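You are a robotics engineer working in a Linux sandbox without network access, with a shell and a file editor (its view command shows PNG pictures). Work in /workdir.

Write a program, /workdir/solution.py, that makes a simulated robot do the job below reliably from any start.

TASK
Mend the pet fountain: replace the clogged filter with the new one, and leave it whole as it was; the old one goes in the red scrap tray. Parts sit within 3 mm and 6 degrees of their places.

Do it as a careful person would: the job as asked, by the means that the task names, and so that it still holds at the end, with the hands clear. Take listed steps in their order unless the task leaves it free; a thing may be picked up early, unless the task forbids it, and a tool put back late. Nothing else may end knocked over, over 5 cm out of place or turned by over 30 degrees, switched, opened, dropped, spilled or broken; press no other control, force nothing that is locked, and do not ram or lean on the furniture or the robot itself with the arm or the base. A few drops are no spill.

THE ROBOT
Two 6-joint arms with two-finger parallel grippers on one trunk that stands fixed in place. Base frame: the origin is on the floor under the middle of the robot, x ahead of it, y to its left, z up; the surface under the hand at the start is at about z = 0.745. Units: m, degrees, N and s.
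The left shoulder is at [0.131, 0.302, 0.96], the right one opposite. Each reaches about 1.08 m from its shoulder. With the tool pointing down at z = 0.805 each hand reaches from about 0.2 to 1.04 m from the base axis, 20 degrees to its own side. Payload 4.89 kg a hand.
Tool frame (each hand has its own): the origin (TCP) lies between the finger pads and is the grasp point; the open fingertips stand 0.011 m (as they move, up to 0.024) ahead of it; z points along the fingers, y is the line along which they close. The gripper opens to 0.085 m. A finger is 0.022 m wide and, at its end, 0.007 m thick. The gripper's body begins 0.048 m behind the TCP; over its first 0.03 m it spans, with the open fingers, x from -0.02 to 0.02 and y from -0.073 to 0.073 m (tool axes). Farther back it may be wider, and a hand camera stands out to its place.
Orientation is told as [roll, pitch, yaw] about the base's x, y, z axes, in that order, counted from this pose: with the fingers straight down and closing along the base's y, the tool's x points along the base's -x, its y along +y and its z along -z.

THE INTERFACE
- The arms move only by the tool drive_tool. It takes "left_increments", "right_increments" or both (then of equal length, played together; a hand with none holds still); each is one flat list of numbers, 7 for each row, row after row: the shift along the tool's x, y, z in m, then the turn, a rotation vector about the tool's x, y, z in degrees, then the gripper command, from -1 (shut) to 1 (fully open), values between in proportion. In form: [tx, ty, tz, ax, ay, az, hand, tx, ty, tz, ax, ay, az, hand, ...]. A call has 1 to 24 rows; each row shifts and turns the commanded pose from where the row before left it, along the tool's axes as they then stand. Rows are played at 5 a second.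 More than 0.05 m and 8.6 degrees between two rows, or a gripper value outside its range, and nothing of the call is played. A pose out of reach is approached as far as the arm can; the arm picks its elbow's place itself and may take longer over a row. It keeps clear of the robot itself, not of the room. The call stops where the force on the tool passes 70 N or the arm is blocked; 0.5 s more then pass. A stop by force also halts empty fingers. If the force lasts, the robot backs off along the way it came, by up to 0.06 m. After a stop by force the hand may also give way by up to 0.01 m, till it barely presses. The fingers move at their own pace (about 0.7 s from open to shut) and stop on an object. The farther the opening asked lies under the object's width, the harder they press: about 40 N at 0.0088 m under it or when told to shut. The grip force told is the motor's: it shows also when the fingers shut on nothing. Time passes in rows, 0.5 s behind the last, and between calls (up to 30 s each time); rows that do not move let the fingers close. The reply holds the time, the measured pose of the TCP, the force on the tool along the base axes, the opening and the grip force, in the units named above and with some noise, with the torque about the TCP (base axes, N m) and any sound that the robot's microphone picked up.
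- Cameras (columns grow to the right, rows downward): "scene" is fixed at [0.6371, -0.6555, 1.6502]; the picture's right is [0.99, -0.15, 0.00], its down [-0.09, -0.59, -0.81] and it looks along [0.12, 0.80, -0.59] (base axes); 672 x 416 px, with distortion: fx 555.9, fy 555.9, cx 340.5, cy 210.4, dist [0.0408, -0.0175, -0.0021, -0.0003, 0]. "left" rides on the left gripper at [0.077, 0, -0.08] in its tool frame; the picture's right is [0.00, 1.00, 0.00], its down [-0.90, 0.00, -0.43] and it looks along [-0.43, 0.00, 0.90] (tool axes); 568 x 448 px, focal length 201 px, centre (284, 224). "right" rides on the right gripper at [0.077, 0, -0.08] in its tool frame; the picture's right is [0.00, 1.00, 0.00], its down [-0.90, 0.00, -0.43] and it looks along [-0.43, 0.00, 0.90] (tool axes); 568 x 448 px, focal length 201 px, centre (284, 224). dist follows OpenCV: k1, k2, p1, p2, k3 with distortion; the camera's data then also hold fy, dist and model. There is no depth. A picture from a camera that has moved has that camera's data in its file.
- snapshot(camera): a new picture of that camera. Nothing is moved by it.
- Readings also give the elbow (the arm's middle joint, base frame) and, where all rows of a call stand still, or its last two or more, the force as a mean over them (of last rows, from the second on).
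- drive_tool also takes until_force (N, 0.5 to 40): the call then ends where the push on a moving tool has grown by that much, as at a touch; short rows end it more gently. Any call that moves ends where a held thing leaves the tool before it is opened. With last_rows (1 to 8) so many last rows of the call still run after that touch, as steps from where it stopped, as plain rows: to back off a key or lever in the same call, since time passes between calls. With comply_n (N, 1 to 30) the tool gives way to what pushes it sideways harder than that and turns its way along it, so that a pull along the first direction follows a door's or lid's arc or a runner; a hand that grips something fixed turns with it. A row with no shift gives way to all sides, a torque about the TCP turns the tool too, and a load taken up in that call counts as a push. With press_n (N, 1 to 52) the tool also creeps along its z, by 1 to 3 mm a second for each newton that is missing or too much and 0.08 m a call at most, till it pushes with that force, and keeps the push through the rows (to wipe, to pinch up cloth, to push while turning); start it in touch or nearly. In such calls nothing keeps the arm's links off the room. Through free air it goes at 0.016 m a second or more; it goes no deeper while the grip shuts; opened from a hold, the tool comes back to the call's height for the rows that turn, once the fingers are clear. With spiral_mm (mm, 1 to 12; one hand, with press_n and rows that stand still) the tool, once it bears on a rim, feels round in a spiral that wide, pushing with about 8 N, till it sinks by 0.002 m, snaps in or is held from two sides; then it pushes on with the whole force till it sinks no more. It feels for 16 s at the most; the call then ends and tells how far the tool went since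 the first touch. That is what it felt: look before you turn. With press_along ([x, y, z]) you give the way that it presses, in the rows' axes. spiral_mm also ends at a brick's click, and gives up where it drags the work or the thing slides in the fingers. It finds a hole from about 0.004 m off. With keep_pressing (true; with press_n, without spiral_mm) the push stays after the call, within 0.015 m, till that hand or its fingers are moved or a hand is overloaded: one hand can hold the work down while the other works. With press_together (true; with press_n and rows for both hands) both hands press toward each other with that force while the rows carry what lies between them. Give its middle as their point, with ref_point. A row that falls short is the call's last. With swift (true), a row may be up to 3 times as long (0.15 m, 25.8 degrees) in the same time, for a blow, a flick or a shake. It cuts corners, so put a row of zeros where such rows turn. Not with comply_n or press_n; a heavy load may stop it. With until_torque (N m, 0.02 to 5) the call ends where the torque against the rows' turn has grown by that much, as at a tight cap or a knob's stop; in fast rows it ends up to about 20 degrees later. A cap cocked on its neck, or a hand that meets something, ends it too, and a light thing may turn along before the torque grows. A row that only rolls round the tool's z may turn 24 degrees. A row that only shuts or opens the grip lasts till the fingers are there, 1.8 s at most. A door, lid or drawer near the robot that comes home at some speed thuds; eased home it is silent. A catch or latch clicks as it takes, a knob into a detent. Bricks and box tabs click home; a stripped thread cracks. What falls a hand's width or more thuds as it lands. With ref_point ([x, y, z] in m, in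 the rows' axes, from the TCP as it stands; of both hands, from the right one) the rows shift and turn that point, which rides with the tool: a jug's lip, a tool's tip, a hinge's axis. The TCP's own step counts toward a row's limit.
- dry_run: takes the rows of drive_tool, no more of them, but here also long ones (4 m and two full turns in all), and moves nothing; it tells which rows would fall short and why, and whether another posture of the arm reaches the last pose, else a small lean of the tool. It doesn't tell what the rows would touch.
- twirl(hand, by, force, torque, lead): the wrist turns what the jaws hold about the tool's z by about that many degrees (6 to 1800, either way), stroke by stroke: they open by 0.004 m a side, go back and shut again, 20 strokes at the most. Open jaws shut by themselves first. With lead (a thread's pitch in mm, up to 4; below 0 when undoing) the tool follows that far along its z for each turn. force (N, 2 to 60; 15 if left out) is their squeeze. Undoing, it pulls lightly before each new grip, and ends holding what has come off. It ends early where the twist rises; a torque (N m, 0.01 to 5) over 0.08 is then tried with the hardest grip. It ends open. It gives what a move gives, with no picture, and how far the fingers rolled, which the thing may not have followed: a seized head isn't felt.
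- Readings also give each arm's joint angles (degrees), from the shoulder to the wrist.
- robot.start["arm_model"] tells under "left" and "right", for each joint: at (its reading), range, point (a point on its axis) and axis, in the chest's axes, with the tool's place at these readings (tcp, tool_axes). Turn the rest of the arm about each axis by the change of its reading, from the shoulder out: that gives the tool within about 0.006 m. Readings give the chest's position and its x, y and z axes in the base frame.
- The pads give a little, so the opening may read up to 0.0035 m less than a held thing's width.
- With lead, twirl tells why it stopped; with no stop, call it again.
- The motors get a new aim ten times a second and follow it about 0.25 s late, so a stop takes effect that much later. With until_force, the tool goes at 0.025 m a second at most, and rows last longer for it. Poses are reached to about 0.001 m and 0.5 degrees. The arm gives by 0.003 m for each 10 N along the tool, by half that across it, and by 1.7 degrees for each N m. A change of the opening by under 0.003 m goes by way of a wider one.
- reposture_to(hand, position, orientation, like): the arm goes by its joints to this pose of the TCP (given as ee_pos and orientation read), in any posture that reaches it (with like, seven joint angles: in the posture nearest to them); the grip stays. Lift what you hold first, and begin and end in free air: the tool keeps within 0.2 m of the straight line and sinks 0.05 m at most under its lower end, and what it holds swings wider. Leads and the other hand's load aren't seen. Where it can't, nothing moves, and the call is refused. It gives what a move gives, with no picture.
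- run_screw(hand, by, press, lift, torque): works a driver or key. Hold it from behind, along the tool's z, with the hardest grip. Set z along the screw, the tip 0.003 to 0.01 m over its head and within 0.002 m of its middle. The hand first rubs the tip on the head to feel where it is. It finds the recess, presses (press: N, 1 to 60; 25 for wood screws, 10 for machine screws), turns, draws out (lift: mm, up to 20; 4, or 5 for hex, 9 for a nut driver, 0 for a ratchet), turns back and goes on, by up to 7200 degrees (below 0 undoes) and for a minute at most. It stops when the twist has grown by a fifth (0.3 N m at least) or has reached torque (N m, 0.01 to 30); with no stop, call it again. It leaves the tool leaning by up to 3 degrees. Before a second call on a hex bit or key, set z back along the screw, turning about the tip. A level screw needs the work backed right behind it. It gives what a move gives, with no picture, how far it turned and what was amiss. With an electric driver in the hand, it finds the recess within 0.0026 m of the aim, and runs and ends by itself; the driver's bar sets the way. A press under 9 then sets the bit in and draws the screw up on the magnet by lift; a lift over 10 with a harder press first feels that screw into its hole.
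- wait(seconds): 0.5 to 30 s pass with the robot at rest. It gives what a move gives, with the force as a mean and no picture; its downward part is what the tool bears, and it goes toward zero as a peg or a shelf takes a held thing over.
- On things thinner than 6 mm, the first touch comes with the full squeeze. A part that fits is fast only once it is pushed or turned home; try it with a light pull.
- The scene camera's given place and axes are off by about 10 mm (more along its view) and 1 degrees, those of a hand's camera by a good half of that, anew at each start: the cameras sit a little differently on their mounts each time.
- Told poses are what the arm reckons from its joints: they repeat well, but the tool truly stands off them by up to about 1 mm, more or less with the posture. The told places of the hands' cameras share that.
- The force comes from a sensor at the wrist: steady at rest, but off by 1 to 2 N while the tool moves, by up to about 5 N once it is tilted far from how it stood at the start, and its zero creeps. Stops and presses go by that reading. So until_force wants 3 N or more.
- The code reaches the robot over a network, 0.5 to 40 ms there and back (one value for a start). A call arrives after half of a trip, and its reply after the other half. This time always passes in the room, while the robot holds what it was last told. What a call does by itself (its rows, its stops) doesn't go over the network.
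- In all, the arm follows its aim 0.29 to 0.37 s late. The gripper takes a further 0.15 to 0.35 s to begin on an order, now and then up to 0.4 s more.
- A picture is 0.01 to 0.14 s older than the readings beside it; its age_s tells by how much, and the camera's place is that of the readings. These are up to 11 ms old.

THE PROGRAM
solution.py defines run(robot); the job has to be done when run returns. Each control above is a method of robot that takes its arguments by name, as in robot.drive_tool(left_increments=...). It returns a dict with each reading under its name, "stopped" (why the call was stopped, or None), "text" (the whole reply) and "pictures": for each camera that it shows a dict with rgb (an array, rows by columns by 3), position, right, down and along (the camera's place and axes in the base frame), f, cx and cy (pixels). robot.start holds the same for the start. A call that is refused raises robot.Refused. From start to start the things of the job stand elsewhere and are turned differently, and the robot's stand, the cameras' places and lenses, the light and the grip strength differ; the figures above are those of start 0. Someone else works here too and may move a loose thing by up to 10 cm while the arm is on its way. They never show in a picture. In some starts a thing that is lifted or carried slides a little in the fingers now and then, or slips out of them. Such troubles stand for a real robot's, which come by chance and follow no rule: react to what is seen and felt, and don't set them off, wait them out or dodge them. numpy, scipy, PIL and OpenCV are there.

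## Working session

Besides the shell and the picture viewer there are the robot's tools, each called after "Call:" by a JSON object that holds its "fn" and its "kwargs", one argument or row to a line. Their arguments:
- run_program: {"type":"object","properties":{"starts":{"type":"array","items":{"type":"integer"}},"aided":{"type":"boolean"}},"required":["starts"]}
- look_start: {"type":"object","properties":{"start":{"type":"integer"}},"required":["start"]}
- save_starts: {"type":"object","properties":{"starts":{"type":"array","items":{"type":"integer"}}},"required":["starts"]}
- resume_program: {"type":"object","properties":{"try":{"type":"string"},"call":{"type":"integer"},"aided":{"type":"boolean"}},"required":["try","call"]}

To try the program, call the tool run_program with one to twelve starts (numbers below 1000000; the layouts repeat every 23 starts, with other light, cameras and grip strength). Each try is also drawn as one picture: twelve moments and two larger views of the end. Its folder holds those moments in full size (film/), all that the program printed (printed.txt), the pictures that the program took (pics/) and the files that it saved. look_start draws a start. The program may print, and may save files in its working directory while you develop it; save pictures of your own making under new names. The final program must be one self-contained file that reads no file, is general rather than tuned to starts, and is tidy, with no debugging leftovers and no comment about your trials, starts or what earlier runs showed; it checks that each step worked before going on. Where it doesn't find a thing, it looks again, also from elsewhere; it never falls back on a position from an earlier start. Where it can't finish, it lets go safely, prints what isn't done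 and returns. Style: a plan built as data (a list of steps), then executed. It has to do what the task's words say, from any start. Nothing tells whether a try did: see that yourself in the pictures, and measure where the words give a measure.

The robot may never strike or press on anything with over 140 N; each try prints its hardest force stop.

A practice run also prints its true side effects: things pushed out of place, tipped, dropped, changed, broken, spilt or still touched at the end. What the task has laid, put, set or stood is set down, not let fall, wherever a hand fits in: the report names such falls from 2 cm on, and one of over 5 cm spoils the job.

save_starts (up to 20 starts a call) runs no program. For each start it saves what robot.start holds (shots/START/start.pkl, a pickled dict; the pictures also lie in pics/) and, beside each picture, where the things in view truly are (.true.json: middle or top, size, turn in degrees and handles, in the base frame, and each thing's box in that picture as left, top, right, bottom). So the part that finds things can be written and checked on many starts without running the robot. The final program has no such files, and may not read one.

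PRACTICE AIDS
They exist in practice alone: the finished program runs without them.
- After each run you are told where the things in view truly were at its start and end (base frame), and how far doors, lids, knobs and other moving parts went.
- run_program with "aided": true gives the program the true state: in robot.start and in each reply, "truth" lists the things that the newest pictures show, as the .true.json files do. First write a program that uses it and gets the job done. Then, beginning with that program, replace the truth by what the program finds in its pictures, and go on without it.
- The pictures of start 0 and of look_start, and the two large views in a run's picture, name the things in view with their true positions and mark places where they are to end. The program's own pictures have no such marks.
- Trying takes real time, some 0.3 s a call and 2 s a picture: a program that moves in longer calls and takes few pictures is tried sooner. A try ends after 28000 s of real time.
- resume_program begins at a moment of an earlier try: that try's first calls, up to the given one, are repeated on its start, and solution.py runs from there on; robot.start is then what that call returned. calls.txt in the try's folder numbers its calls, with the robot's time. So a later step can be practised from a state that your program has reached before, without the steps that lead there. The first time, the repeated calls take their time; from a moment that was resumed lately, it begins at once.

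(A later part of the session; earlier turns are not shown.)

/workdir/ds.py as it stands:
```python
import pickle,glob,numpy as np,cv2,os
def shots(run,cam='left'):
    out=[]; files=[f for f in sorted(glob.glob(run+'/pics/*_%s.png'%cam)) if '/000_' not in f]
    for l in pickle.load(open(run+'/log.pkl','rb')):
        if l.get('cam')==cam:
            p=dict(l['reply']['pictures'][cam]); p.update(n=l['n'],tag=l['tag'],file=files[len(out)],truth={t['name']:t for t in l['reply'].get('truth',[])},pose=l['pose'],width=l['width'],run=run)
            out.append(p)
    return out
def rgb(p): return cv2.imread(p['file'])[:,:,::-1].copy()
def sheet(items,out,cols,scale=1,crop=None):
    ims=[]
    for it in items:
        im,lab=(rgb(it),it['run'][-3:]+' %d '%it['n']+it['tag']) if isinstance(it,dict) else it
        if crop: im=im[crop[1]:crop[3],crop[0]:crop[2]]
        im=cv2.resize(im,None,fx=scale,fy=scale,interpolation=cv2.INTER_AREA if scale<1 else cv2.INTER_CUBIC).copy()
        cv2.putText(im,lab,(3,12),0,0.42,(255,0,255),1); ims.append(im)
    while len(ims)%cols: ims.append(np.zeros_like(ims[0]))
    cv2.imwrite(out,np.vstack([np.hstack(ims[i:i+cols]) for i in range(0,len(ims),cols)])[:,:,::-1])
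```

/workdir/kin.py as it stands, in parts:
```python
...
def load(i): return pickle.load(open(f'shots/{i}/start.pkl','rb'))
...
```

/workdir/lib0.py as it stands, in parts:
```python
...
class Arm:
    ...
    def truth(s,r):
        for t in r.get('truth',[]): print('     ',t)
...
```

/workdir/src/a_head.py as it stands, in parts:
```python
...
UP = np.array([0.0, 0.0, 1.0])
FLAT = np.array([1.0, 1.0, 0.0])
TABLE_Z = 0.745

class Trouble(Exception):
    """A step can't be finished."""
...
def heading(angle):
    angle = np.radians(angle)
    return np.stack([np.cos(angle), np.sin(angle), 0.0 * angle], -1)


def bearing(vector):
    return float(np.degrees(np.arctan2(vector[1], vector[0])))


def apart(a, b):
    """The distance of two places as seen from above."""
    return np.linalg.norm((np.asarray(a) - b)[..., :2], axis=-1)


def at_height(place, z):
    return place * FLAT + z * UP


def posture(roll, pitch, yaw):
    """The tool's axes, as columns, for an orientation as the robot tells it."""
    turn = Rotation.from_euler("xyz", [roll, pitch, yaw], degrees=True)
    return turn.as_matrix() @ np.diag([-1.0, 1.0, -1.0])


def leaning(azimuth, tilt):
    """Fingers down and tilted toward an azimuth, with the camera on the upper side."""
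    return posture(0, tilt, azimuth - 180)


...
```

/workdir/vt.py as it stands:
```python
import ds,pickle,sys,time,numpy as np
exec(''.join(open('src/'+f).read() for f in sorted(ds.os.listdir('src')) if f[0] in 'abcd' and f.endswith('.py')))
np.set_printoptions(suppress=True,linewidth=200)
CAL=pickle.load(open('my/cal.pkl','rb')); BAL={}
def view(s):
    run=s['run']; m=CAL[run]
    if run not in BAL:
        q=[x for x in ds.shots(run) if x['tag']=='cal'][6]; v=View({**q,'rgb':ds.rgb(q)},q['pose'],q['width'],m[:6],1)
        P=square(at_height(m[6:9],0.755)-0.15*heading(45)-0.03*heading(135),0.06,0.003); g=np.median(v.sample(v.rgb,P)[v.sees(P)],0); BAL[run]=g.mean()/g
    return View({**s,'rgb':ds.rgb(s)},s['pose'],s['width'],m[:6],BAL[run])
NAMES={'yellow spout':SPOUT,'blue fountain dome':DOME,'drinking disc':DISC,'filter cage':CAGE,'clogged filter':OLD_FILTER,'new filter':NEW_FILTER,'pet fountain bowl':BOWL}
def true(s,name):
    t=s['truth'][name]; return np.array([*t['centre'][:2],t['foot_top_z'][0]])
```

```bash
cd /workdir && python - <<'EOF'
import pickle,numpy as np
np.set_printoptions(suppress=True,linewidth=200,precision=3)
st=pickle.load(open('shots/3/start.pkl','rb'))
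for side in('left','right'):
    m=st['arm_model'][side]
    for k in m:
        try: print(side,k,np.array(m[k],float).round(3).tolist())
        except Exception: print(side,k,m[k])
for i in range(23):
    st=pickle.load(open(f'shots/{i}/start.pkl','rb')); print(i,st['left_ee_pos'],st['left_orientation'],st['right_ee_pos'],st['right_orientation'])
for l in pickle.load(open('runs/017_start4/log.pkl','rb')):
    if l.get('side')=='right': print(l['n'],l['reply']['right_ee_pos'],l['reply']['right_orientation'],l['reply']['right_joint angles'])
EOF
```

```text
left at [-6.61, -30.19, 0.0, 118.45, 88.2, 90.01, -6.45]
left range [[-170.0, 170.0], [-95.0, 112.0], [0.0, 0.0], [2.0, 164.0], [-66.0, 273.0], [-170.0, 170.0], [-175.0, 175.0]]
left point [[0.06, 0.42, 0.0], [0.076, 0.283, 0.0], [0.076, 0.283, 0.0], [-0.152, 0.388, 0.367], [0.238, 0.434, 0.379], [0.252, 0.307, 0.379], [0.352, 0.319, 0.279]]
left axis [[0.0, 0.0, -1.0], [-0.115, 0.993, 0.0], [0.0, 0.0, 0.0], [-0.115, 0.993, 0.0], [0.115, -0.993, 0.0], [0.993, 0.115, -0.001], [0.001, -0.0, 1.0]]
left slides [0.0, 0.0, 0.0, 0.0, 0.0, 0.0, 0.0]
left tcp [0.351, 0.319, 0.137]
left tool_axes [[-1.0, -0.003, 0.001], [-0.003, 1.0, 0.0], [-0.001, 0.0, -1.0]]
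right at [20.57, 11.82, 0.0, 84.13, 95.98, 89.93, 20.54]
right range [[-170.0, 170.0], [-95.0, 112.0], [0.0, 0.0], [2.0, 164.0], [-66.0, 273.0], [-170.0, 170.0], [-175.0, 175.0]]
right point [[0.06, -0.42, 0.0], [0.012, -0.291, 0.0], [0.012, -0.291, 0.0], [0.139, -0.383, 0.416], [0.504, -0.246, 0.375], [0.46, -0.127, 0.375], [0.553, -0.092, 0.275]]
right axis [[0.0, 0.0, 1.0], [-0.351, 0.936, 0.0], [0.0, 0.0, 0.0], [-0.351, 0.936, 0.0], [0.351, -0.936, 0.0], [-0.936, -0.351, -0.0], [0.0, 0.001, -1.0]]
right slides [0.0, 0.0, 0.0, 0.0, 0.0, 0.0, 0.0]
right tcp [0.553, -0.092, 0.133]
right tool_axes [[-1.0, -0.001, -0.0], [-0.001, 1.0, 0.001], [0.0, 0.001, -1.0]]
0 [0.5134, 0.5377, 1.0221] [0.0, 0.0, 0.0] [0.4717, 0.0465, 1.128] [0.0, 0.0, 0.1]
1 [0.3569, 0.3127, 1.0791] [0.0, 0.0, 0.1] [0.5536, -0.0854, 1.1029] [0.0, 0.0, 0.1]
2 [0.3448, 0.3258, 1.1091] [0.0, 0.0, 0.0] [0.4738, -0.0197, 1.1187] [0.0, 0.0, 0.0]
3 [0.3514, 0.3191, 1.0971] [0.0, 0.1, 0.2] [0.5531, -0.0911, 1.0933] [0.1, 0.0, 0.1]
4 [0.3927, 0.2658, 1.1173] [0.0, 0.1, 0.1] [0.5523, -0.0947, 1.1107] [0.0, 0.0, 0.0]
5 [0.39, 0.2703, 1.1074] [0.0, 0.0, 0.1] [0.5551, -0.0776, 1.0572] [0.1, 0.0, 0.0]
6 [0.3977, 0.2583, 1.1296] [0.0, 0.0, 0.0] [0.5497, -0.108, 1.0569] [0.0, 0.0, 0.1]
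7 [0.3852, 0.2769, 1.0599] [-0.1, -0.1, 0.0] [0.5578, -0.0479, 1.0339] [0.0, 0.1, 0.2]
8 [0.4027, 0.2507, 1.1112] [-0.1, 0.0, 0.1] [0.5548, -0.081, 1.0445] [0.0, 0.0, 0.0]
9 [0.4002, 0.2546, 1.0373] [0.0, -0.1, 0.0] [0.5526, -0.0932, 1.0542] [0.0, 0.0, 0.1]
10 [0.4758, 0.2958, 1.0797] [0.0, -0.1, 0.1] [0.5516, -0.0997, 1.1219] [0.1, 0.0, 0.0]
11 [0.3876, 0.2719, 1.1216] [0.0, 0.0, 0.0] [0.4737, -0.0287, 1.1284] [0.0, 0.0, 0.0]
12 [0.3897, 0.2704, 1.0366] [0.0, -0.1, 0.0] [0.5462, -0.1263, 1.096] [0.0, -0.1, 0.0]
13 [0.3934, 0.2651, 1.069] [0.0, 0.0, 0.0] [0.5581, -0.0507, 1.047] [0.0, 0.0, 0.0]
14 [0.3906, 0.2691, 1.0493] [0.0, 0.0, 0.1] [0.5407, -0.1483, 1.1025] [0.0, 0.0, 0.0]
15 [0.3898, 0.2699, 1.0786] [0.0, 0.0, 0.0] [0.4731, -0.0304, 1.1288] [0.0, 0.0, 0.0]
16 [0.3976, 0.258, 1.085] [0.0, 0.0, 0.0] [0.5545, -0.0816, 1.0285] [0.1, 0.1, 0.1]
17 [0.3824, 0.2803, 1.0427] [-0.1, -0.1, 0.1] [0.5481, -0.1158, 1.0456] [0.0, 0.0, 0.1]
18 [0.3965, 0.2603, 1.09] [0.0, 0.0, 0.0] [0.5587, -0.0423, 1.0869] [0.0, 0.0, 0.0]
19 [0.4527, 0.3873, 1.1158] [0.0, 0.0, 0.1] [0.5596, -0.0247, 1.0348] [0.0, 0.0, 0.0]
20 [0.364, 0.3038, 1.0949] [0.0, 0.0, 0.0] [0.5856, -0.112, 1.0374] [0.0, -0.2, 0.1]
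21 [0.3467, 0.3238, 1.0372] [0.0, 0.0, 0.0] [0.5452, -0.1301, 1.0664] [0.0, 0.0, 0.0]
22 [0.3697, 0.297, 1.0892] [-0.1, -0.1, 0.1] [0.5519, -0.0936, 1.1253] [0.0, 0.1, 0.0]
24 [0.4805, -0.1004, 1.0003] [-0.2, 0.1, -70.0] [22.5, 6.1, 0.0, 104.8, 110.7, 89.9, 92.5]
25 [0.4499, 0.0503, 0.9695] [0.1, -0.1, -125.2] [37.7, 18.5, 0.0, 94.2, 112.6, 90.2, 162.9]
26 [0.4609, 0.1874, 0.9421] [22.1, 23.3, -122.7] [52.6, 30.5, 0.0, 93.8, 149.3, 110.1, 175.3]
28 [0.464, 0.2136, 0.9326] [26.4, 27.1, -120.4] [54.8, 34.5, 0.0, 92.0, 155.5, 114.2, 175.3]
30 [0.5312, 0.3784, 0.8534] [54.3, 45.2, -108.5] [62.1, 72.6, 0.0, 50.3, 175.7, 137.2, 170.3]
32 [0.5309, 0.3785, 0.8558] [53.1, 46.7, -109.7] [62.1, 72.3, 0.0, 50.6, 175.9, 136.8, 171.8]
33 [0.5357, 0.4142, 0.8577] [53.5, 46.7, -103.4] [62.0, 75.9, 0.0, 43.2, 175.9, 131.9, 166.5]
34 [0.5405, 0.4533, 0.8579] [53.3, 47.0, -97.3] [61.7, 80.7, 0.0, 33.1, 173.4, 126.2, 162.3]
35 [0.5474, 0.4939, 0.8579] [53.4, 46.8, -91.4] [61.4, 89.9, 0.0, 13.7, 165.1, 121.1, 158.6]
37 [0.547, 0.4944, 0.8582] [52.5, 47.7, -92.4] [61.4, 89.7, 0.0, 14.1, 165.3, 120.9, 159.8]
38 [0.4893, 0.4654, 0.8816] [54.7, 45.4, -89.8] [64.1, 74.8, 0.0, 42.3, 178.0, 123.6, 158.3]
40 [0.4494, 0.0505, 0.9708] [0.3, 0.3, -125.0] [37.8, 18.2, 0.0, 94.5, 113.1, 90.2, 162.8]
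41 [0.4496, -0.2994, 1.0514] [0.1, 0.0, -70.0] [-2.0, -13.5, 0.0, 115.3, 101.9, 89.9, 68.0]
177 [0.4802, -0.0996, 1.0001] [-0.1, -0.3, -70.1] [22.8, 6.2, 0.0, 104.7, 110.8, 90.3, 92.9]
178 [0.4499, 0.0508, 0.9702] [0.2, -0.3, -125.2] [37.9, 18.6, 0.0, 93.9, 112.3, 90.3, 163.1]
179 [0.4806, 0.4461, 0.9118] [54.0, 45.1, -91.5] [64.3, 68.8, 0.0, 49.9, 178.4, 124.6, 159.4]
181 [0.4806, 0.4761, 0.8824] [54.3, 45.2, -91.3] [65.2, 76.4, 0.0, 38.4, 174.5, 125.4, 159.8]
183 [0.5363, 0.5009, 0.8544] [54.2, 45.2, -91.3] [62.6, 94.2, 0.0, 4.8, 159.6, 123.1, 158.2]
185 [0.5365, 0.5018, 0.8572] [53.1, 46.7, -92.5] [62.5, 93.9, 0.0, 5.2, 159.8, 122.6, 159.8]
186 [0.5328, 0.4599, 0.8564] [53.0, 47.0, -97.5] [62.4, 81.5, 0.0, 31.6, 172.2, 126.7, 162.9]
187 [0.5301, 0.4193, 0.8562] [52.8, 47.0, -103.1] [62.2, 75.9, 0.0, 43.3, 176.0, 131.2, 166.7]
188 [0.5294, 0.3785, 0.8564] [52.4, 47.1, -108.9] [61.9, 71.6, 0.0, 52.1, 177.5, 135.3, 171.1]
190 [0.5294, 0.3782, 0.8573] [51.1, 48.0, -110.3] [61.8, 71.3, 0.0, 52.6, 177.4, 135.0, 172.5]
191 [0.4679, 0.365, 0.8838] [51.2, 48.1, -110.2] [65.5, 64.2, 0.0, 63.2, 178.7, 137.9, 175.7]
193 [0.4691, 0.341, 0.8907] [47.3, 45.2, -111.4] [64.0, 58.8, 0.0, 70.6, 177.8, 133.9, 175.5]
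194 [0.4528, -0.2996, 1.0505] [-0.1, 0.1, -69.7] [-2.0, -12.9, 0.0, 114.9, 101.8, 90.0, 67.7]
```

```bash
cd /workdir && cat > src/e_arm.py <<'EOF'

# ---------------------------------------------------------------- the arms

class Arm:
    """Straight moves of one hand, each checked against the robot's reply."""

    def __init__(self, robot, side):
        self.robot, self.side, self.reply = robot, side, robot.start
        self.place, self.axes = self.measured()
        self.opening = WIDEST
        self.holding = False

    def reading(self, name):
        return np.array(self.reply[f"{self.side}_{name}"])

    def measured(self):
        return self.reading("ee_pos"), posture(*self.reading("orientation"))

    def play(self, steps, **guards):
        """Play these shifts and turns; returns whether a touch that was asked for ended them."""
        grip = self.opening / WIDEST * 2 - 1
        rows = [float(value) for step in steps for value in (*step, grip)]
        self.reply = self.robot.drive_tool(**{f"{self.side}_increments": rows}, **guards)
        stop, (place, axes) = self.reply["stopped"] or "", self.measured()
        lag = Rotation.from_matrix(axes @ self.axes.T).as_rotvec()
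        far_off = np.linalg.norm(place - self.place) > 0.004 or np.linalg.norm(lag) > 0.025
        short = "out of reach" in self.reply["text"]
        unloaded = np.linalg.norm(self.reading("force")) < 4.5
        if stop or short or (far_off and unloaded):
            self.place, self.axes = place, axes
        elif unloaded:
            self.place = self.place + 0.3 * (place - self.place)
            self.axes = Rotation.from_rotvec(0.3 * lag).as_matrix() @ self.axes
        if self.holding and ("left the tool" in stop or self.reading("finger_force") < 3):
            self.holding = False
            raise Slipped
        if stop and not guards:
            raise Trouble(f"the {self.side} arm was stopped: {stop}")
        if short and far_off:
            raise Trouble(f"the {self.side} arm can't reach that far")
        return bool(stop)

    def go(self, place, axes=None, step=0.04, turn=7.5, **guards):
        """Move straight to a pose; returns whether a touch ended the move."""
        axes = self.axes if axes is None else axes
        while True:
            shift = place - self.place
            spin = Rotation.from_matrix(self.axes.T @ axes).as_rotvec(degrees=True)
            count = int(max(np.linalg.norm(shift) / step, np.linalg.norm(spin) / turn)) + 1
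            steps = []
            for _ in range(min(count, 24)):
                steps.append(np.r_[self.axes.T @ shift, spin] / count)
                self.place = self.place + shift / count
                self.axes = self.axes @ Rotation.from_rotvec(spin / count, degrees=True).as_matrix()
            touched = self.play(steps, **guards)
            if touched or count <= 24:
                return touched

    def open_to(self, opening):
        self.opening, self.holding = min(opening, WIDEST), False
        self.play([np.zeros(6)])
        return float(self.reading("width"))
EOF
sed -i 's/^TABLE_Z = 0.745$/TABLE_Z = 0.745\nWIDEST = 0.085/' src/a_head.py
cat > harness.py <<'EOF'


# ======== development harness
import pickle as _pk, sys as _sys, traceback as _tb
class _Spy:
    def __init__(s, robot):
        s._r=robot; s.start=robot.start; s.Refused=robot.Refused; s.log=[]; s.last=robot.start; s.n=0; s.truth={}
        s._keep('start',{},robot.start,'start')
    def _tag(s):
        f=_sys._getframe(2); out=[]
        while f and f.f_code.co_name not in('run','_real_run'):
            n=f.f_code.co_name
            if n not in('play','go','look','<listcomp>','<genexpr>'):
                p=f.f_locals.get('part'); out.append(n+('(%s)'%p.name.split()[0] if hasattr(p,'name') else ''))
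            f=f.f_back
        return '/'.join(out[::-1])
    def _keep(s,what,k,r,tag):
        d={a:b for a,b in r.items() if a!='pictures'}
        d['pictures']={c:{a:b for a,b in p.items() if a!='rgb'} for c,p in r.get('pictures',{}).items()}
        for t in r.get('truth',[]): s.truth[t['name']]=t
        e=dict(n=s.n,tag=tag,reply=d,what=what,args=k)
        if what=='snapshot':
            c=k['camera']; e['cam']=c
            if c!='scene': e.update(pose=(np.array(s.last[c+'_ee_pos']),posture(*s.last[c+'_orientation'])),width=s.last[c+'_width'])
        elif 'clock' in r and what!='start':
            s.last=r; a='right' if 'right_increments' in k else 'left'; e['side']=a
            extra=['!'+l[:170] for l in r['text'].split('\n') if not l.startswith(('left_','right_','chest','clock','hardest','left joints','right joints','truth','stopped'))]
            print('%3d %5.1f'%(s.n,r['clock']),a[0],tag,r[a+'_ee_pos'],'F',r[a+'_force'],'w',r[a+'_width'],r[a+'_finger_force'],{x:y for x,y in k.items() if 'incr' not in x} or '',(r['stopped'] or '')[:70],*extra)
        s.log.append(e); s.n+=1
    def __getattr__(s,name):
        def call(**k):
            tag=s._tag(); r=getattr(s._r,name)(**k); s._keep(name,k,r,tag); return r
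        return call
def _watch(name):
    f=globals()[name]
    def g(*a,**k):
        r=f(*a,**k)
        if name=='sight': print('      sight',a[1].name,np.round(a[2],3),a[3],'->',r and (r.place.round(4),round(r.quality,2),round(r.tilt,1)))
        else: print('     ',name,'->',r)
        return r
    globals()[name]=g
for _n in ('sight','find_board','find_leaflet','find_tray','find_fountain'):
    if _n in globals(): _watch(_n)
_real_run=run
def run(robot):
    np.set_printoptions(suppress=True,precision=4,linewidth=200)
    spy=_Spy(robot)
    try: _real_run(spy)
    except Exception: _tb.print_exc(file=_sys.stdout)
    finally:
        _pk.dump(spy.log,open('log.pkl','wb')); print('\n'*2+' '*1600)
EOF
cat > exp4.py <<'EOF'
def run(robot):
    L,R=Arm(robot,'left'),Arm(robot,'right')
    def snap(): return robot.snapshot(camera='left')
    R.go(np.array([0.45,-0.3,1.05]))
    L.go(at_height(L.place,1.2))
    L.go(np.array([0.55,0.12,1.2]),leaning(45,35)); snap()
    c=np.array(robot.truth['yellow spout']['centre'])*FLAT; u,v=heading(45),heading(135)
    L.go(c-0.1*u+0.0*v+1.2*UP,leaning(135,30)); snap()
    L.go(c-0.3*u+0.25*v+1.22*UP,leaning(60,30)); snap()
EOF
cat src/a_head.py src/e_arm.py exp4.py harness.py > solution.py; python -c "import solution"
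```

```text
(no output)
```

Call:
{"fn": "run_program", "kwargs": {
  "starts": [0,1,2,3,4,5,6,7,8,9,10,11],
  "aided": true
}}

```text
start 0: the program ran to its end; ended at 15 s after 8 calls; force stops 0; side effects: none; picture: runs/018_start0/film.png
truly, at the start (base frame, m): new filter middle [0.508, 0.173, 0.754], turned -21.0 degrees; drinking disc middle [0.742, 0.446, 0.815], turned 45.0 degrees; blue fountain dome middle [0.742, 0.446, 0.837], turned 45.0 degrees; yellow spout middle [0.742, 0.446, 0.86], turned 45.0 degrees; pet scrap top [0.944, 0.626, 0.759], turned 45.0 degrees; pet fountain leaflet middle [0.591, 0.775, 0.878], turned 55.0 degrees; pet fountain bowl middle [0.742, 0.446, 0.807], turned 45.0 degrees; grey pet board middle [0.767, 0.421, 0.75], turned 45.0 degrees
truly, at the end (base frame, m): new filter middle [0.508, 0.173, 0.754], turned -21.0 degrees; drinking disc middle [0.742, 0.446, 0.815], turned 45.0 degrees; blue fountain dome middle [0.742, 0.446, 0.837], turned 45.0 degrees; yellow spout middle [0.742, 0.446, 0.86], turned 45.0 degrees; pet scrap top [0.944, 0.626, 0.759], turned 45.0 degrees
  1   2.6 r  [0.4489, -0.2998, 1.0493] F [0.4, 0.7, -0.5] w 0.085 0.1  
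  2   4.3 l  [0.5135, 0.5373, 1.1999] F [0.2, 0.1, -0.5] w 0.085 0.1  
  3   8.8 l  [0.5501, 0.1197, 1.2005] F [0.9, 2.3, -1.9] w 0.085 0.0  
  5  12.2 l  [0.6714, 0.3758, 1.1995] F [0.8, -0.5, -0.7] w 0.085 0.0  
  7  15.0 l  [0.353, 0.4102, 1.2202] F [0.9, 0.1, -0.7] w 0.085 0.0

start 1: the program ran to its end; ended at 10 s after 5 calls; force stops 0; side effects: none; picture: runs/018_start1/film.png
truly, at the start (base frame, m): new filter middle [0.717, 0.046, 0.764], turned 49.0 degrees; drinking disc middle [0.884, 0.234, 0.815], turned 45.0 degrees; blue fountain dome middle [0.884, 0.234, 0.837], turned 45.0 degrees; yellow spout middle [0.884, 0.234, 0.86], turned 45.0 degrees; pet scrap top [1.085, 0.414, 0.759], turned 45.0 degrees
truly, at the end (base frame, m): new filter middle [0.717, 0.046, 0.764], turned 49.0 degrees; drinking disc middle [0.884, 0.234, 0.815], turned 45.0 degrees; blue fountain dome middle [0.884, 0.234, 0.837], turned 45.0 degrees; yellow spout middle [0.884, 0.234, 0.86], turned 45.0 degrees; pet scrap top [1.085, 0.414, 0.759], turned 45.0 degrees
0.1, 0.4, 0.0] w 0.0851 0.1  
  2   3.5 l  [0.3567, 0.3122, 1.2003] F [-0.3, -0.1, -0.2] w 0.0851 0.0  
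  3   8.0 l  [0.5499, 0.1193, 1.2002] F [1.4, -1.0, 1.7] w 0.0851 0.0  
  5  10.4 l  [0.7064, 0.1456, 1.1989] F [1.3, -1.6, 0.7] w 0.0851 0.1   !left hand out of reach, approached as far as the arm can: row 8 (row 8: joint 3 at its end (1 is at the shoulder); short by 0.006 m and 2.0 degrees)
Traceback (most recent call last):
  File "solution.py", line 195, in run
    try: _real_run(spy)
         ~~~~~~~~~^^^^^
  File "solution.py", line 146, in run
    L.go(c-0.1*u+0.0*v+1.2*UP,leaning(135,30)); snap()
    ~~~~^^^^^^^^^^^^^^^^^^^^^^^^^^^^^^^^^^^^^^
  File "solution.py", line 131, in go
    touched = self.play(steps, **guards)
  File "solution.py", line 116, in play
    raise Trouble(f"the {self.side} arm can't reach that far")
<run_path>.Trouble: the left arm can't reach that far

start 2: the program ran to its end; ended at 10 s after 5 calls; force stops 0; side effects: none; picture: runs/018_start2/film.png
truly, at the start (base frame, m): new filter middle [0.695, 0.111, 0.764], turned 45.0 degrees; drinking disc middle [0.884, 0.233, 0.815], turned 45.0 degrees; blue fountain dome middle [0.884, 0.233, 0.837], turned 45.0 degrees; yellow spout middle [0.884, 0.233, 0.86], turned 45.0 degrees; pet scrap top [1.085, 0.414, 0.759], turned 45.0 degrees
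truly, at the end (base frame, m): new filter middle [0.695, 0.111, 0.764], turned 45.0 degrees; drinking disc middle [0.884, 0.233, 0.815], turned 45.0 degrees; blue fountain dome middle [0.884, 0.233, 0.837], turned 45.0 degrees; yellow spout middle [0.884, 0.233, 0.86], turned 45.0 degrees; pet scrap top [1.085, 0.414, 0.759], turned 45.0 degrees
.0, 0.3, -0.1] w 0.0851 0.2  
  2   3.5 l  [0.3444, 0.3259, 1.1999] F [-0.9, 1.2, -1.4] w 0.0851 0.1  
  3   7.9 l  [0.5503, 0.1202, 1.1999] F [-0.1, 0.8, -0.4] w 0.0851 0.0  
  5  10.2 l  [0.707, 0.1454, 1.1999] F [-1.4, 0.5, -2.9] w 0.0851 0.0   !left hand out of reach, approached as far as the arm can: row 8 (row 8: joint 3 at its end (1 is at the shoulder); short by 0.006 m and 2.0 degrees)
Traceback (most recent call last):
  File "solution.py", line 195, in run
    try: _real_run(spy)
         ~~~~~~~~~^^^^^
  File "solution.py", line 146, in run
    L.go(c-0.1*u+0.0*v+1.2*UP,leaning(135,30)); snap()
    ~~~~^^^^^^^^^^^^^^^^^^^^^^^^^^^^^^^^^^^^^^
  File "solution.py", line 131, in go
    touched = self.play(steps, **guards)
  File "solution.py", line 116, in play
    raise Trouble(f"the {self.side} arm can't reach that far")
<run_path>.Trouble: the left arm can't reach that far

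start 3: the program ran to its end; ended at 10 s after 5 calls; force stops 0; side effects: none; picture: runs/018_start3/film.png
truly, at the start (base frame, m): new filter middle [0.667, 0.024, 0.764], turned -165.0 degrees; drinking disc middle [0.884, 0.234, 0.815], turned 45.0 degrees; blue fountain dome middle [0.884, 0.234, 0.837], turned 45.0 degrees; yellow spout middle [0.884, 0.234, 0.86], turned 45.0 degrees; pet scrap top [1.085, 0.414, 0.759], turned 45.0 degrees
truly, at the end (base frame, m): new filter middle [0.667, 0.024, 0.764], turned -165.0 degrees; drinking disc middle [0.884, 0.234, 0.815], turned 45.0 degrees; blue fountain dome middle [0.884, 0.234, 0.837], turned 45.0 degrees; yellow spout middle [0.884, 0.234, 0.86], turned 45.0 degrees; pet scrap top [1.085, 0.414, 0.759], turned 45.0 degrees
 [-0.1, 0.0, 0.3] w 0.0853 0.0  
  2   3.2 l  [0.351, 0.319, 1.1998] F [0.2, 0.8, -0.6] w 0.0853 0.1  
  3   7.7 l  [0.5504, 0.1196, 1.2003] F [-1.1, -0.2, 0.8] w 0.0853 0.0  
  5  10.0 l  [0.707, 0.1459, 1.1997] F [-1.9, -0.8, 0.6] w 0.0853 0.1   !left hand out of reach, approached as far as the arm can: row 8 (row 8: joint 3 at its end (1 is at the shoulder); short by 0.006 m and 2.0 degrees)
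Traceback (most recent call last):
  File "solution.py", line 195, in run
    try: _real_run(spy)
         ~~~~~~~~~^^^^^
  File "solution.py", line 146, in run
    L.go(c-0.1*u+0.0*v+1.2*UP,leaning(135,30)); snap()
    ~~~~^^^^^^^^^^^^^^^^^^^^^^^^^^^^^^^^^^^^^^
  File "solution.py", line 131, in go
    touched = self.play(steps, **guards)
  File "solution.py", line 116, in play
    raise Trouble(f"the {self.side} arm can't reach that far")
<run_path>.Trouble: the left arm can't reach that far

start 4: the program ran to its end; ended at 10 s after 5 calls; force stops 0; side effects: none; picture: runs/018_start4/film.png
truly, at the start (base frame, m): new filter middle [0.701, 0.063, 0.764], turned 31.0 degrees; drinking disc middle [0.884, 0.234, 0.815], turned 45.0 degrees; blue fountain dome middle [0.884, 0.234, 0.837], turned 45.0 degrees; yellow spout middle [0.884, 0.234, 0.86], turned 45.0 degrees; pet scrap top [1.085, 0.414, 0.759], turned 45.0 degrees
truly, at the end (base frame, m): new filter middle [0.701, 0.063, 0.764], turned 31.0 degrees; drinking disc middle [0.884, 0.234, 0.815], turned 45.0 degrees; blue fountain dome middle [0.884, 0.234, 0.837], turned 45.0 degrees; yellow spout middle [0.884, 0.234, 0.86], turned 45.0 degrees; pet scrap top [1.085, 0.414, 0.759], turned 45.0 degrees
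[-0.4, 0.2, -0.2] w 0.0853 0.0  
  2   3.2 l  [0.3926, 0.2654, 1.1999] F [0.2, 0.8, 0.2] w 0.0853 0.1  
  3   7.7 l  [0.5494, 0.1199, 1.1999] F [1.3, -0.4, 0.5] w 0.0853 0.1  
  5  10.2 l  [0.7065, 0.1456, 1.1993] F [1.1, 0.5, -0.4] w 0.0853 0.1   !left hand out of reach, approached as far as the arm can: row 8 (row 8: joint 3 at its end (1 is at the shoulder); short by 0.006 m and 2.0 degrees)
Traceback (most recent call last):
  File "solution.py", line 195, in run
    try: _real_run(spy)
         ~~~~~~~~~^^^^^
  File "solution.py", line 146, in run
    L.go(c-0.1*u+0.0*v+1.2*UP,leaning(135,30)); snap()
    ~~~~^^^^^^^^^^^^^^^^^^^^^^^^^^^^^^^^^^^^^^
  File "solution.py", line 131, in go
    touched = self.play(steps, **guards)
  File "solution.py", line 116, in play
    raise Trouble(f"the {self.side} arm can't reach that far")
<run_path>.Trouble: the left arm can't reach that far

start 5: the program ran to its end; ended at 10 s after 5 calls; force stops 0; side effects: none; picture: runs/018_start5/film.png
truly, at the start (base frame, m): new filter middle [0.778, -0.073, 0.764], turned -173.0 degrees; drinking disc middle [0.884, 0.234, 0.815], turned 45.0 degrees; blue fountain dome middle [0.884, 0.234, 0.837], turned 45.0 degrees; yellow spout middle [0.884, 0.234, 0.86], turned 45.0 degrees; pet scrap top [1.085, 0.414, 0.759], turned 45.0 degrees
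truly, at the end (base frame, m): new filter middle [0.778, -0.073, 0.764], turned -173.0 degrees; drinking disc middle [0.884, 0.234, 0.815], turned 45.0 degrees; blue fountain dome middle [0.884, 0.234, 0.837], turned 45.0 degrees; yellow spout middle [0.884, 0.234, 0.86], turned 45.0 degrees; pet scrap top [1.085, 0.414, 0.759], turned 45.0 degrees
 F [-0.6, 0.1, 0.0] w 0.0852 0.0  
  2   3.3 l  [0.3897, 0.27, 1.1999] F [0.4, 0.4, -0.5] w 0.0852 0.1  
  3   7.8 l  [0.55, 0.1197, 1.1997] F [-1.4, 1.3, -2.4] w 0.0852 0.0  
  5  10.2 l  [0.707, 0.1457, 1.1988] F [-0.6, 0.2, -1.5] w 0.0852 0.0   !left hand out of reach, approached as far as the arm can: row 8 (row 8: joint 3 at its end (1 is at the shoulder); short by 0.006 m and 2.0 degrees)
Traceback (most recent call last):
  File "solution.py", line 195, in run
    try: _real_run(spy)
         ~~~~~~~~~^^^^^
  File "solution.py", line 146, in run
    L.go(c-0.1*u+0.0*v+1.2*UP,leaning(135,30)); snap()
    ~~~~^^^^^^^^^^^^^^^^^^^^^^^^^^^^^^^^^^^^^^
  File "solution.py", line 131, in go
    touched = self.play(steps, **guards)
  File "solution.py", line 116, in play
    raise Trouble(f"the {self.side} arm can't reach that far")
<run_path>.Trouble: the left arm can't reach that far

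start 6: the program ran to its end; ended at 10 s after 5 calls; force stops 0; side effects: none; picture: runs/018_start6/film.png
truly, at the start (base frame, m): new filter middle [0.766, 0.063, 0.764], turned 59.0 degrees; drinking disc middle [0.884, 0.234, 0.815], turned 45.0 degrees; blue fountain dome middle [0.884, 0.234, 0.837], turned 45.0 degrees; yellow spout middle [0.884, 0.234, 0.86], turned 45.0 degrees; pet scrap top [1.085, 0.414, 0.759], turned 45.0 degrees
truly, at the end (base frame, m): new filter middle [0.766, 0.063, 0.764], turned 59.0 degrees; drinking disc middle [0.884, 0.234, 0.815], turned 45.0 degrees; blue fountain dome middle [0.884, 0.234, 0.837], turned 45.0 degrees; yellow spout middle [0.884, 0.234, 0.86], turned 45.0 degrees; pet scrap top [1.085, 0.414, 0.759], turned 45.0 degrees
[-0.3, 0.3, 0.2] w 0.0851 0.0  
  2   2.8 l  [0.3977, 0.2585, 1.1997] F [0.5, -0.1, -0.4] w 0.0851 0.0  
  3   7.2 l  [0.5497, 0.1203, 1.2] F [1.3, -1.9, 0.0] w 0.0851 0.0  
  5   9.6 l  [0.7069, 0.1468, 1.1994] F [-0.2, -0.3, -0.3] w 0.0851 0.0   !left hand out of reach, approached as far as the arm can: row 8 (row 8: joint 3 at its end (1 is at the shoulder); short by 0.006 m and 2.0 degrees)
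Traceback (most recent call last):
  File "solution.py", line 195, in run
    try: _real_run(spy)
         ~~~~~~~~~^^^^^
  File "solution.py", line 146, in run
    L.go(c-0.1*u+0.0*v+1.2*UP,leaning(135,30)); snap()
    ~~~~^^^^^^^^^^^^^^^^^^^^^^^^^^^^^^^^^^^^^^
  File "solution.py", line 131, in go
    touched = self.play(steps, **guards)
  File "solution.py", line 116, in play
    raise Trouble(f"the {self.side} arm can't reach that far")
<run_path>.Trouble: the left arm can't reach that far

start 7: the program ran to its end; ended at 10 s after 5 calls; force stops 0; side effects: none; picture: runs/018_start7/film.png
truly, at the start (base frame, m): new filter middle [0.703, 0.042, 0.764], turned 131.0 degrees; drinking disc middle [0.884, 0.233, 0.815], turned 45.0 degrees; blue fountain dome middle [0.884, 0.233, 0.837], turned 45.0 degrees; yellow spout middle [0.884, 0.233, 0.86], turned 45.0 degrees; pet scrap top [1.085, 0.414, 0.759], turned 45.0 degrees
truly, at the end (base frame, m): new filter middle [0.703, 0.042, 0.764], turned 131.0 degrees; drinking disc middle [0.884, 0.233, 0.815], turned 45.0 degrees; blue fountain dome middle [0.884, 0.233, 0.837], turned 45.0 degrees; yellow spout middle [0.884, 0.233, 0.86], turned 45.0 degrees; pet scrap top [1.085, 0.414, 0.759], turned 45.0 degrees
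4, 0.5, -0.1] w 0.0852 0.1  
  2   3.5 l  [0.3847, 0.2768, 1.1999] F [-0.4, -0.2, -0.5] w 0.0852 0.0  
  3   7.9 l  [0.5498, 0.1198, 1.1999] F [0.5, -0.8, 0.6] w 0.0852 0.0  
  5  10.2 l  [0.7071, 0.1453, 1.1989] F [-0.9, -0.9, 0.2] w 0.0852 0.0   !left hand out of reach, approached as far as the arm can: row 8 (row 8: joint 3 at its end (1 is at the shoulder); short by 0.006 m and 2.0 degrees)
Traceback (most recent call last):
  File "solution.py", line 195, in run
    try: _real_run(spy)
         ~~~~~~~~~^^^^^
  File "solution.py", line 146, in run
    L.go(c-0.1*u+0.0*v+1.2*UP,leaning(135,30)); snap()
    ~~~~^^^^^^^^^^^^^^^^^^^^^^^^^^^^^^^^^^^^^^
  File "solution.py", line 131, in go
    touched = self.play(steps, **guards)
  File "solution.py", line 116, in play
    raise Trouble(f"the {self.side} arm can't reach that far")
<run_path>.Trouble: the left arm can't reach that far

start 8: the program ran to its end; ended at 10 s after 5 calls; force stops 0; side effects: none; picture: runs/018_start8/film.png
truly, at the start (base frame, m): new filter middle [0.789, -0.128, 0.764], turned 132.0 degrees; drinking disc middle [0.919, 0.198, 0.815], turned 45.0 degrees; blue fountain dome middle [0.919, 0.198, 0.837], turned 45.0 degrees; yellow spout middle [0.919, 0.198, 0.86], turned 45.0 degrees; pet scrap top [1.121, 0.379, 0.759], turned 45.0 degrees
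truly, at the end (base frame, m): new filter middle [0.789, -0.128, 0.764], turned 132.0 degrees; drinking disc middle [0.919, 0.198, 0.815], turned 45.0 degrees; blue fountain dome middle [0.919, 0.198, 0.837], turned 45.0 degrees; yellow spout middle [0.919, 0.198, 0.86], turned 45.0 degrees; pet scrap top [1.121, 0.379, 0.759], turned 45.0 degrees
[-0.4, 0.5, -0.5] w 0.0853 0.0  
  2   3.4 l  [0.4023, 0.2507, 1.2006] F [0.0, -0.1, -1.0] w 0.0853 0.1  
  3   7.8 l  [0.5502, 0.1197, 1.2] F [0.5, 1.0, -1.6] w 0.0853 0.1  
  5  10.1 l  [0.7091, 0.1249, 1.1989] F [-0.1, 0.7, -0.6] w 0.0853 0.0   !left hand out of reach, approached as far as the arm can: row 8 (row 8: joint 3 at its end (1 is at the shoulder); short by 0.024 m and 7.0 degrees)
Traceback (most recent call last):
  File "solution.py", line 195, in run
    try: _real_run(spy)
         ~~~~~~~~~^^^^^
  File "solution.py", line 146, in run
    L.go(c-0.1*u+0.0*v+1.2*UP,leaning(135,30)); snap()
    ~~~~^^^^^^^^^^^^^^^^^^^^^^^^^^^^^^^^^^^^^^
  File "solution.py", line 131, in go
    touched = self.play(steps, **guards)
  File "solution.py", line 116, in play
    raise Trouble(f"the {self.side} arm can't reach that far")
<run_path>.Trouble: the left arm can't reach that far

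start 9: the program ran to its end; ended at 11 s after 5 calls; force stops 0; side effects: none; picture: runs/018_start9/film.png
truly, at the start (base frame, m): new filter middle [0.766, 0.021, 0.764], turned 34.0 degrees; drinking disc middle [0.884, 0.234, 0.815], turned 45.0 degrees; blue fountain dome middle [0.884, 0.234, 0.837], turned 45.0 degrees; yellow spout middle [0.884, 0.234, 0.86], turned 45.0 degrees; pet scrap top [1.085, 0.414, 0.759], turned 45.0 degrees; pet fountain leaflet middle [0.703, 0.497, 0.878], turned 29.0 degrees
truly, at the end (base frame, m): new filter middle [0.766, 0.021, 0.764], turned 34.0 degrees; drinking disc middle [0.884, 0.234, 0.815], turned 45.0 degrees; blue fountain dome middle [0.884, 0.234, 0.837], turned 45.0 degrees; yellow spout middle [0.884, 0.234, 0.86], turned 45.0 degrees; pet scrap top [1.085, 0.414, 0.759], turned 45.0 degrees
F [-0.5, -0.4, 0.1] w 0.085 0.0  
  2   3.6 l  [0.4003, 0.2544, 1.1992] F [0.0, -0.7, -0.5] w 0.085 0.0  
  3   8.1 l  [0.5504, 0.1199, 1.1997] F [-0.6, 0.5, 0.0] w 0.085 0.0  
  5  10.6 l  [0.707, 0.1462, 1.1989] F [0.5, -0.9, -0.2] w 0.085 0.0   !left hand out of reach, approached as far as the arm can: row 8 (row 8: joint 3 at its end (1 is at the shoulder); short by 0.006 m and 2.0 degrees)
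Traceback (most recent call last):
  File "solution.py", line 195, in run
    try: _real_run(spy)
         ~~~~~~~~~^^^^^
  File "solution.py", line 146, in run
    L.go(c-0.1*u+0.0*v+1.2*UP,leaning(135,30)); snap()
    ~~~~^^^^^^^^^^^^^^^^^^^^^^^^^^^^^^^^^^^^^^
  File "solution.py", line 131, in go
    touched = self.play(steps, **guards)
  File "solution.py", line 116, in play
    raise Trouble(f"the {self.side} arm can't reach that far")
<run_path>.Trouble: the left arm can't reach that far

start 10: the program ran to its end; ended at 10 s after 5 calls; force stops 0; side effects: none; picture: runs/018_start10/film.png
truly, at the start (base frame, m): new filter middle [0.829, -0.027, 0.764], turned -26.0 degrees; drinking disc middle [0.884, 0.234, 0.815], turned 45.0 degrees; blue fountain dome middle [0.884, 0.234, 0.837], turned 45.0 degrees; yellow spout middle [0.884, 0.234, 0.86], turned 45.0 degrees; pet scrap top [1.085, 0.414, 0.759], turned 45.0 degrees; pet fountain leaflet middle [0.69, 0.455, 0.878], turned 45.0 degrees
truly, at the end (base frame, m): new filter middle [0.829, -0.027, 0.764], turned -26.0 degrees; drinking disc middle [0.884, 0.234, 0.815], turned 45.0 degrees; blue fountain dome middle [0.884, 0.234, 0.837], turned 45.0 degrees; yellow spout middle [0.884, 0.234, 0.86], turned 45.0 degrees; pet scrap top [1.085, 0.414, 0.759], turned 45.0 degrees
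4] F [0.1, 0.3, 0.0] w 0.0851 0.1  
  2   3.5 l  [0.476, 0.2954, 1.2] F [-0.1, 0.2, -0.3] w 0.0851 0.1  
  3   8.0 l  [0.5496, 0.1197, 1.1999] F [-0.8, 0.2, -0.8] w 0.0851 0.1  
  5  10.4 l  [0.707, 0.146, 1.1998] F [-2.1, 0.5, 0.1] w 0.0851 0.1   !left hand out of reach, approached as far as the arm can: row 8 (row 8: joint 3 at its end (1 is at the shoulder); short by 0.006 m and 2.0 degrees)
Traceback (most recent call last):
  File "solution.py", line 195, in run
    try: _real_run(spy)
         ~~~~~~~~~^^^^^
  File "solution.py", line 146, in run
    L.go(c-0.1*u+0.0*v+1.2*UP,leaning(135,30)); snap()
    ~~~~^^^^^^^^^^^^^^^^^^^^^^^^^^^^^^^^^^^^^^
  File "solution.py", line 131, in go
    touched = self.play(steps, **guards)
  File "solution.py", line 116, in play
    raise Trouble(f"the {self.side} arm can't reach that far")
<run_path>.Trouble: the left arm can't reach that far

start 11: the program ran to its end; ended at 10 s after 5 calls; force stops 0; side effects: none; picture: runs/018_start11/film.png
truly, at the start (base frame, m): new filter middle [0.667, 0.021, 0.764], turned 55.0 degrees; drinking disc middle [0.884, 0.233, 0.815], turned 45.0 degrees; blue fountain dome middle [0.884, 0.233, 0.837], turned 45.0 degrees; yellow spout middle [0.884, 0.233, 0.86], turned 45.0 degrees; pet scrap top [1.085, 0.414, 0.759], turned 45.0 degrees
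truly, at the end (base frame, m): new filter middle [0.667, 0.021, 0.764], turned 55.0 degrees; drinking disc middle [0.884, 0.233, 0.815], turned 45.0 degrees; blue fountain dome middle [0.884, 0.233, 0.837], turned 45.0 degrees; yellow spout middle [0.884, 0.233, 0.86], turned 45.0 degrees; pet scrap top [1.085, 0.414, 0.759], turned 45.0 degrees
 F [0.4, 0.4, 0.4] w 0.0852 0.1  
  2   3.2 l  [0.3878, 0.272, 1.1998] F [0.0, 0.8, -0.7] w 0.0852 0.1  
  3   7.7 l  [0.5504, 0.1202, 1.1992] F [0.9, 1.4, -1.1] w 0.0852 0.0  
  5   9.9 l  [0.7078, 0.146, 1.1997] F [0.5, 1.2, -1.0] w 0.0852 0.1   !left hand out of reach, approached as far as the arm can: row 8 (row 8: joint 3 at its end (1 is at the shoulder); short by 0.006 m and 2.0 degrees)
Traceback (most recent call last):
  File "solution.py", line 195, in run
    try: _real_run(spy)
         ~~~~~~~~~^^^^^
  File "solution.py", line 146, in run
    L.go(c-0.1*u+0.0*v+1.2*UP,leaning(135,30)); snap()
    ~~~~^^^^^^^^^^^^^^^^^^^^^^^^^^^^^^^^^^^^^^
  File "solution.py", line 131, in go
    touched = self.play(steps, **guards)
  File "solution.py", line 116, in play
    raise Trouble(f"the {self.side} arm can't reach that far")
<run_path>.Trouble: the left arm can't reach that far
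```

```bash
cd /workdir && python - <<'EOF'
s=open('src/e_arm.py').read()
s=s.replace('''class Arm:
''','''def arm_shape(side, tcp, axes):
    """Balls that cover an arm with its hand camera, as centres and radii, and the reach to spare."""
    sign = 1 if side == "left" else -1
    shoulder, wrist = np.array([0.06, 0.42 * sign, 0.96]), tcp - 0.242 * axes[:, 2]
    pan = bearing(wrist - shoulder) + sign * np.degrees(np.arcsin(0.134 / max(apart(wrist, shoulder), 0.2)))
    ahead, outer = heading(pan), heading(pan + 90 * sign)
    link = sign * np.cross(axes[:, 2], outer)
    link /= np.linalg.norm(link)
    knuckle = wrist - 0.1 * link
    forearm_end = knuckle + 0.127 * outer
    out, up = (forearm_end - shoulder) @ ahead, forearm_end[2] - shoulder[2]
    span = np.hypot(out, up)
    rise = np.arctan2(up, out) + np.arccos(min((0.425 ** 2 + span ** 2 - 0.392 ** 2) / (0.85 * span), 1))
    elbow = shoulder + 0.425 * (np.cos(rise) * ahead + np.sin(rise) * UP) - 0.007 * outer
    camera = tcp + axes @ CAMERA
    limbs = [(elbow - 0.145 * outer, elbow, 0.06), (elbow, forearm_end, 0.045),
             (forearm_end + 0.03 * outer, knuckle, 0.043), (knuckle - 0.045 * link, wrist, 0.043),
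             (tcp - 0.28 * axes[:, 2], tcp - 0.11 * axes[:, 2], 0.043),
             (camera - 0.01 * axes[:, 2], camera - 0.03 * axes[:, 2], 0.028)]
    centres = np.vstack([np.linspace(start, end, 12) for start, end, _ in limbs])
    twisted = axes[:, 0] @ link > np.cos(np.radians(8))
    return centres, np.repeat([radius for *_, radius in limbs], 12), -1.0 if twisted else 0.817 - span


class Arm:
''')
open('src/e_arm.py','w').write(s)
s=open('src/a_head.py').read()
s=s.replace("WIDEST = 0.085\n","WIDEST = 0.085\nCAMERA = np.array([0.077, 0.0, -0.08])\n")
open('src/a_head.py','w').write(s)
EOF
sed -i "s/if f\[0\] in 'abcd'/if f[0] in 'abcde'/" vt.py
python - <<'EOF'
import os; os.chdir('/workdir')
from vt import *
E={'left':[],'right':[]}
for run in ('runs/017_start4','runs/017_start5','runs/010_start8'):
  for l in pickle.load(open(run+'/log.pkl','rb')):
    a=l.get('side')
    if a:
        r=l['reply']; C,R,sp=arm_shape(a,np.array(r[a+'_ee_pos']),posture(*r[a+'_orientation']))
        E[a].append((np.linalg.norm(C[11]-r[a+'_elbow']),sp,r[a+'_joint angles'][3],r[a+'_joint angles'][6]))
for a in E:
    e=np.array(E[a]); print(a,np.percentile(e[:,0],[50,95,100]).round(4)); print(e[e[:,1]<0.02].round(3)[:14])
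u,v=heading(45),heading(135)
for c in ([0.884,0.2335,0],[0.919,0.198,0],[0.742,0.446,0]):
    c=np.array(c)
    print([round(arm_shape('left',p,R)[2],3) for p,R in ((c-0.25*u+0.05*v+1.17*UP,leaning(100,30)),(c-0.2*u+0.1*v+1.18*UP,leaning(70,30)),(c-0.35*u+0.3*v+1.2*UP,leaning(45,30)),(c-0.1*u+0.1*v+1.2*UP,leaning(45,30)))])
EOF
```

```text
left [0.0005 0.0009 0.0064]
[[   0.001    0.014   21.    -162.3  ]
 [   0.001    0.014   21.2   -162.3  ]
 [   0.001    0.013   20.9   -162.3  ]
 [   0.001    0.013   20.9   -162.3  ]
 [   0.001    0.015   21.9   -162.5  ]
 [   0.001    0.015   22.1   -162.5  ]
 [   0.       0.015   21.7   -162.5  ]
 [   0.       0.015   21.7   -162.5  ]
 [   0.002    0.       1.3    -55.5  ]
 [   0.006   -0.       1.9    -55.9  ]
 [   0.001    0.018   24.1   -153.6  ]]
right [0.0006 0.001  0.0023]
[[  0.001  -1.     93.8   175.3  ]
 [  0.     -1.     92.    175.3  ]
 [  0.001   0.006  13.7   158.6  ]
 [  0.      0.006  14.1   159.8  ]
 [  0.      0.001   4.8   158.2  ]
 [  0.001   0.001   5.2   159.8  ]
 [  0.     -1.     52.6   172.5  ]
 [  0.001  -1.     63.2   175.7  ]
 [  0.001  -1.     70.6   175.5  ]
 [  0.001   0.006  14.1   158.5  ]
 [  0.001   0.006  14.1   159.8  ]
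 [  0.002   0.001   3.7   157.9  ]
 [  0.001   0.001   4.    159.3  ]]
[np.float64(0.011), np.float64(0.105), np.float64(0.293), np.float64(0.128)]
[np.float64(-0.032), np.float64(0.063), np.float64(0.261), np.float64(0.089)]
[np.float64(0.202), np.float64(0.283), np.float64(0.408), np.float64(0.281)]
```

```bash
cd /workdir && python -c "
import ds
S=ds.shots('runs/018_start0')+[ds.shots('runs/018_start%d'%i)[0] for i in (3,5,8,9,10,4)]
ds.sheet(S,'my/a.png',3,scale=0.8)
"
```

```text
(no output)
```

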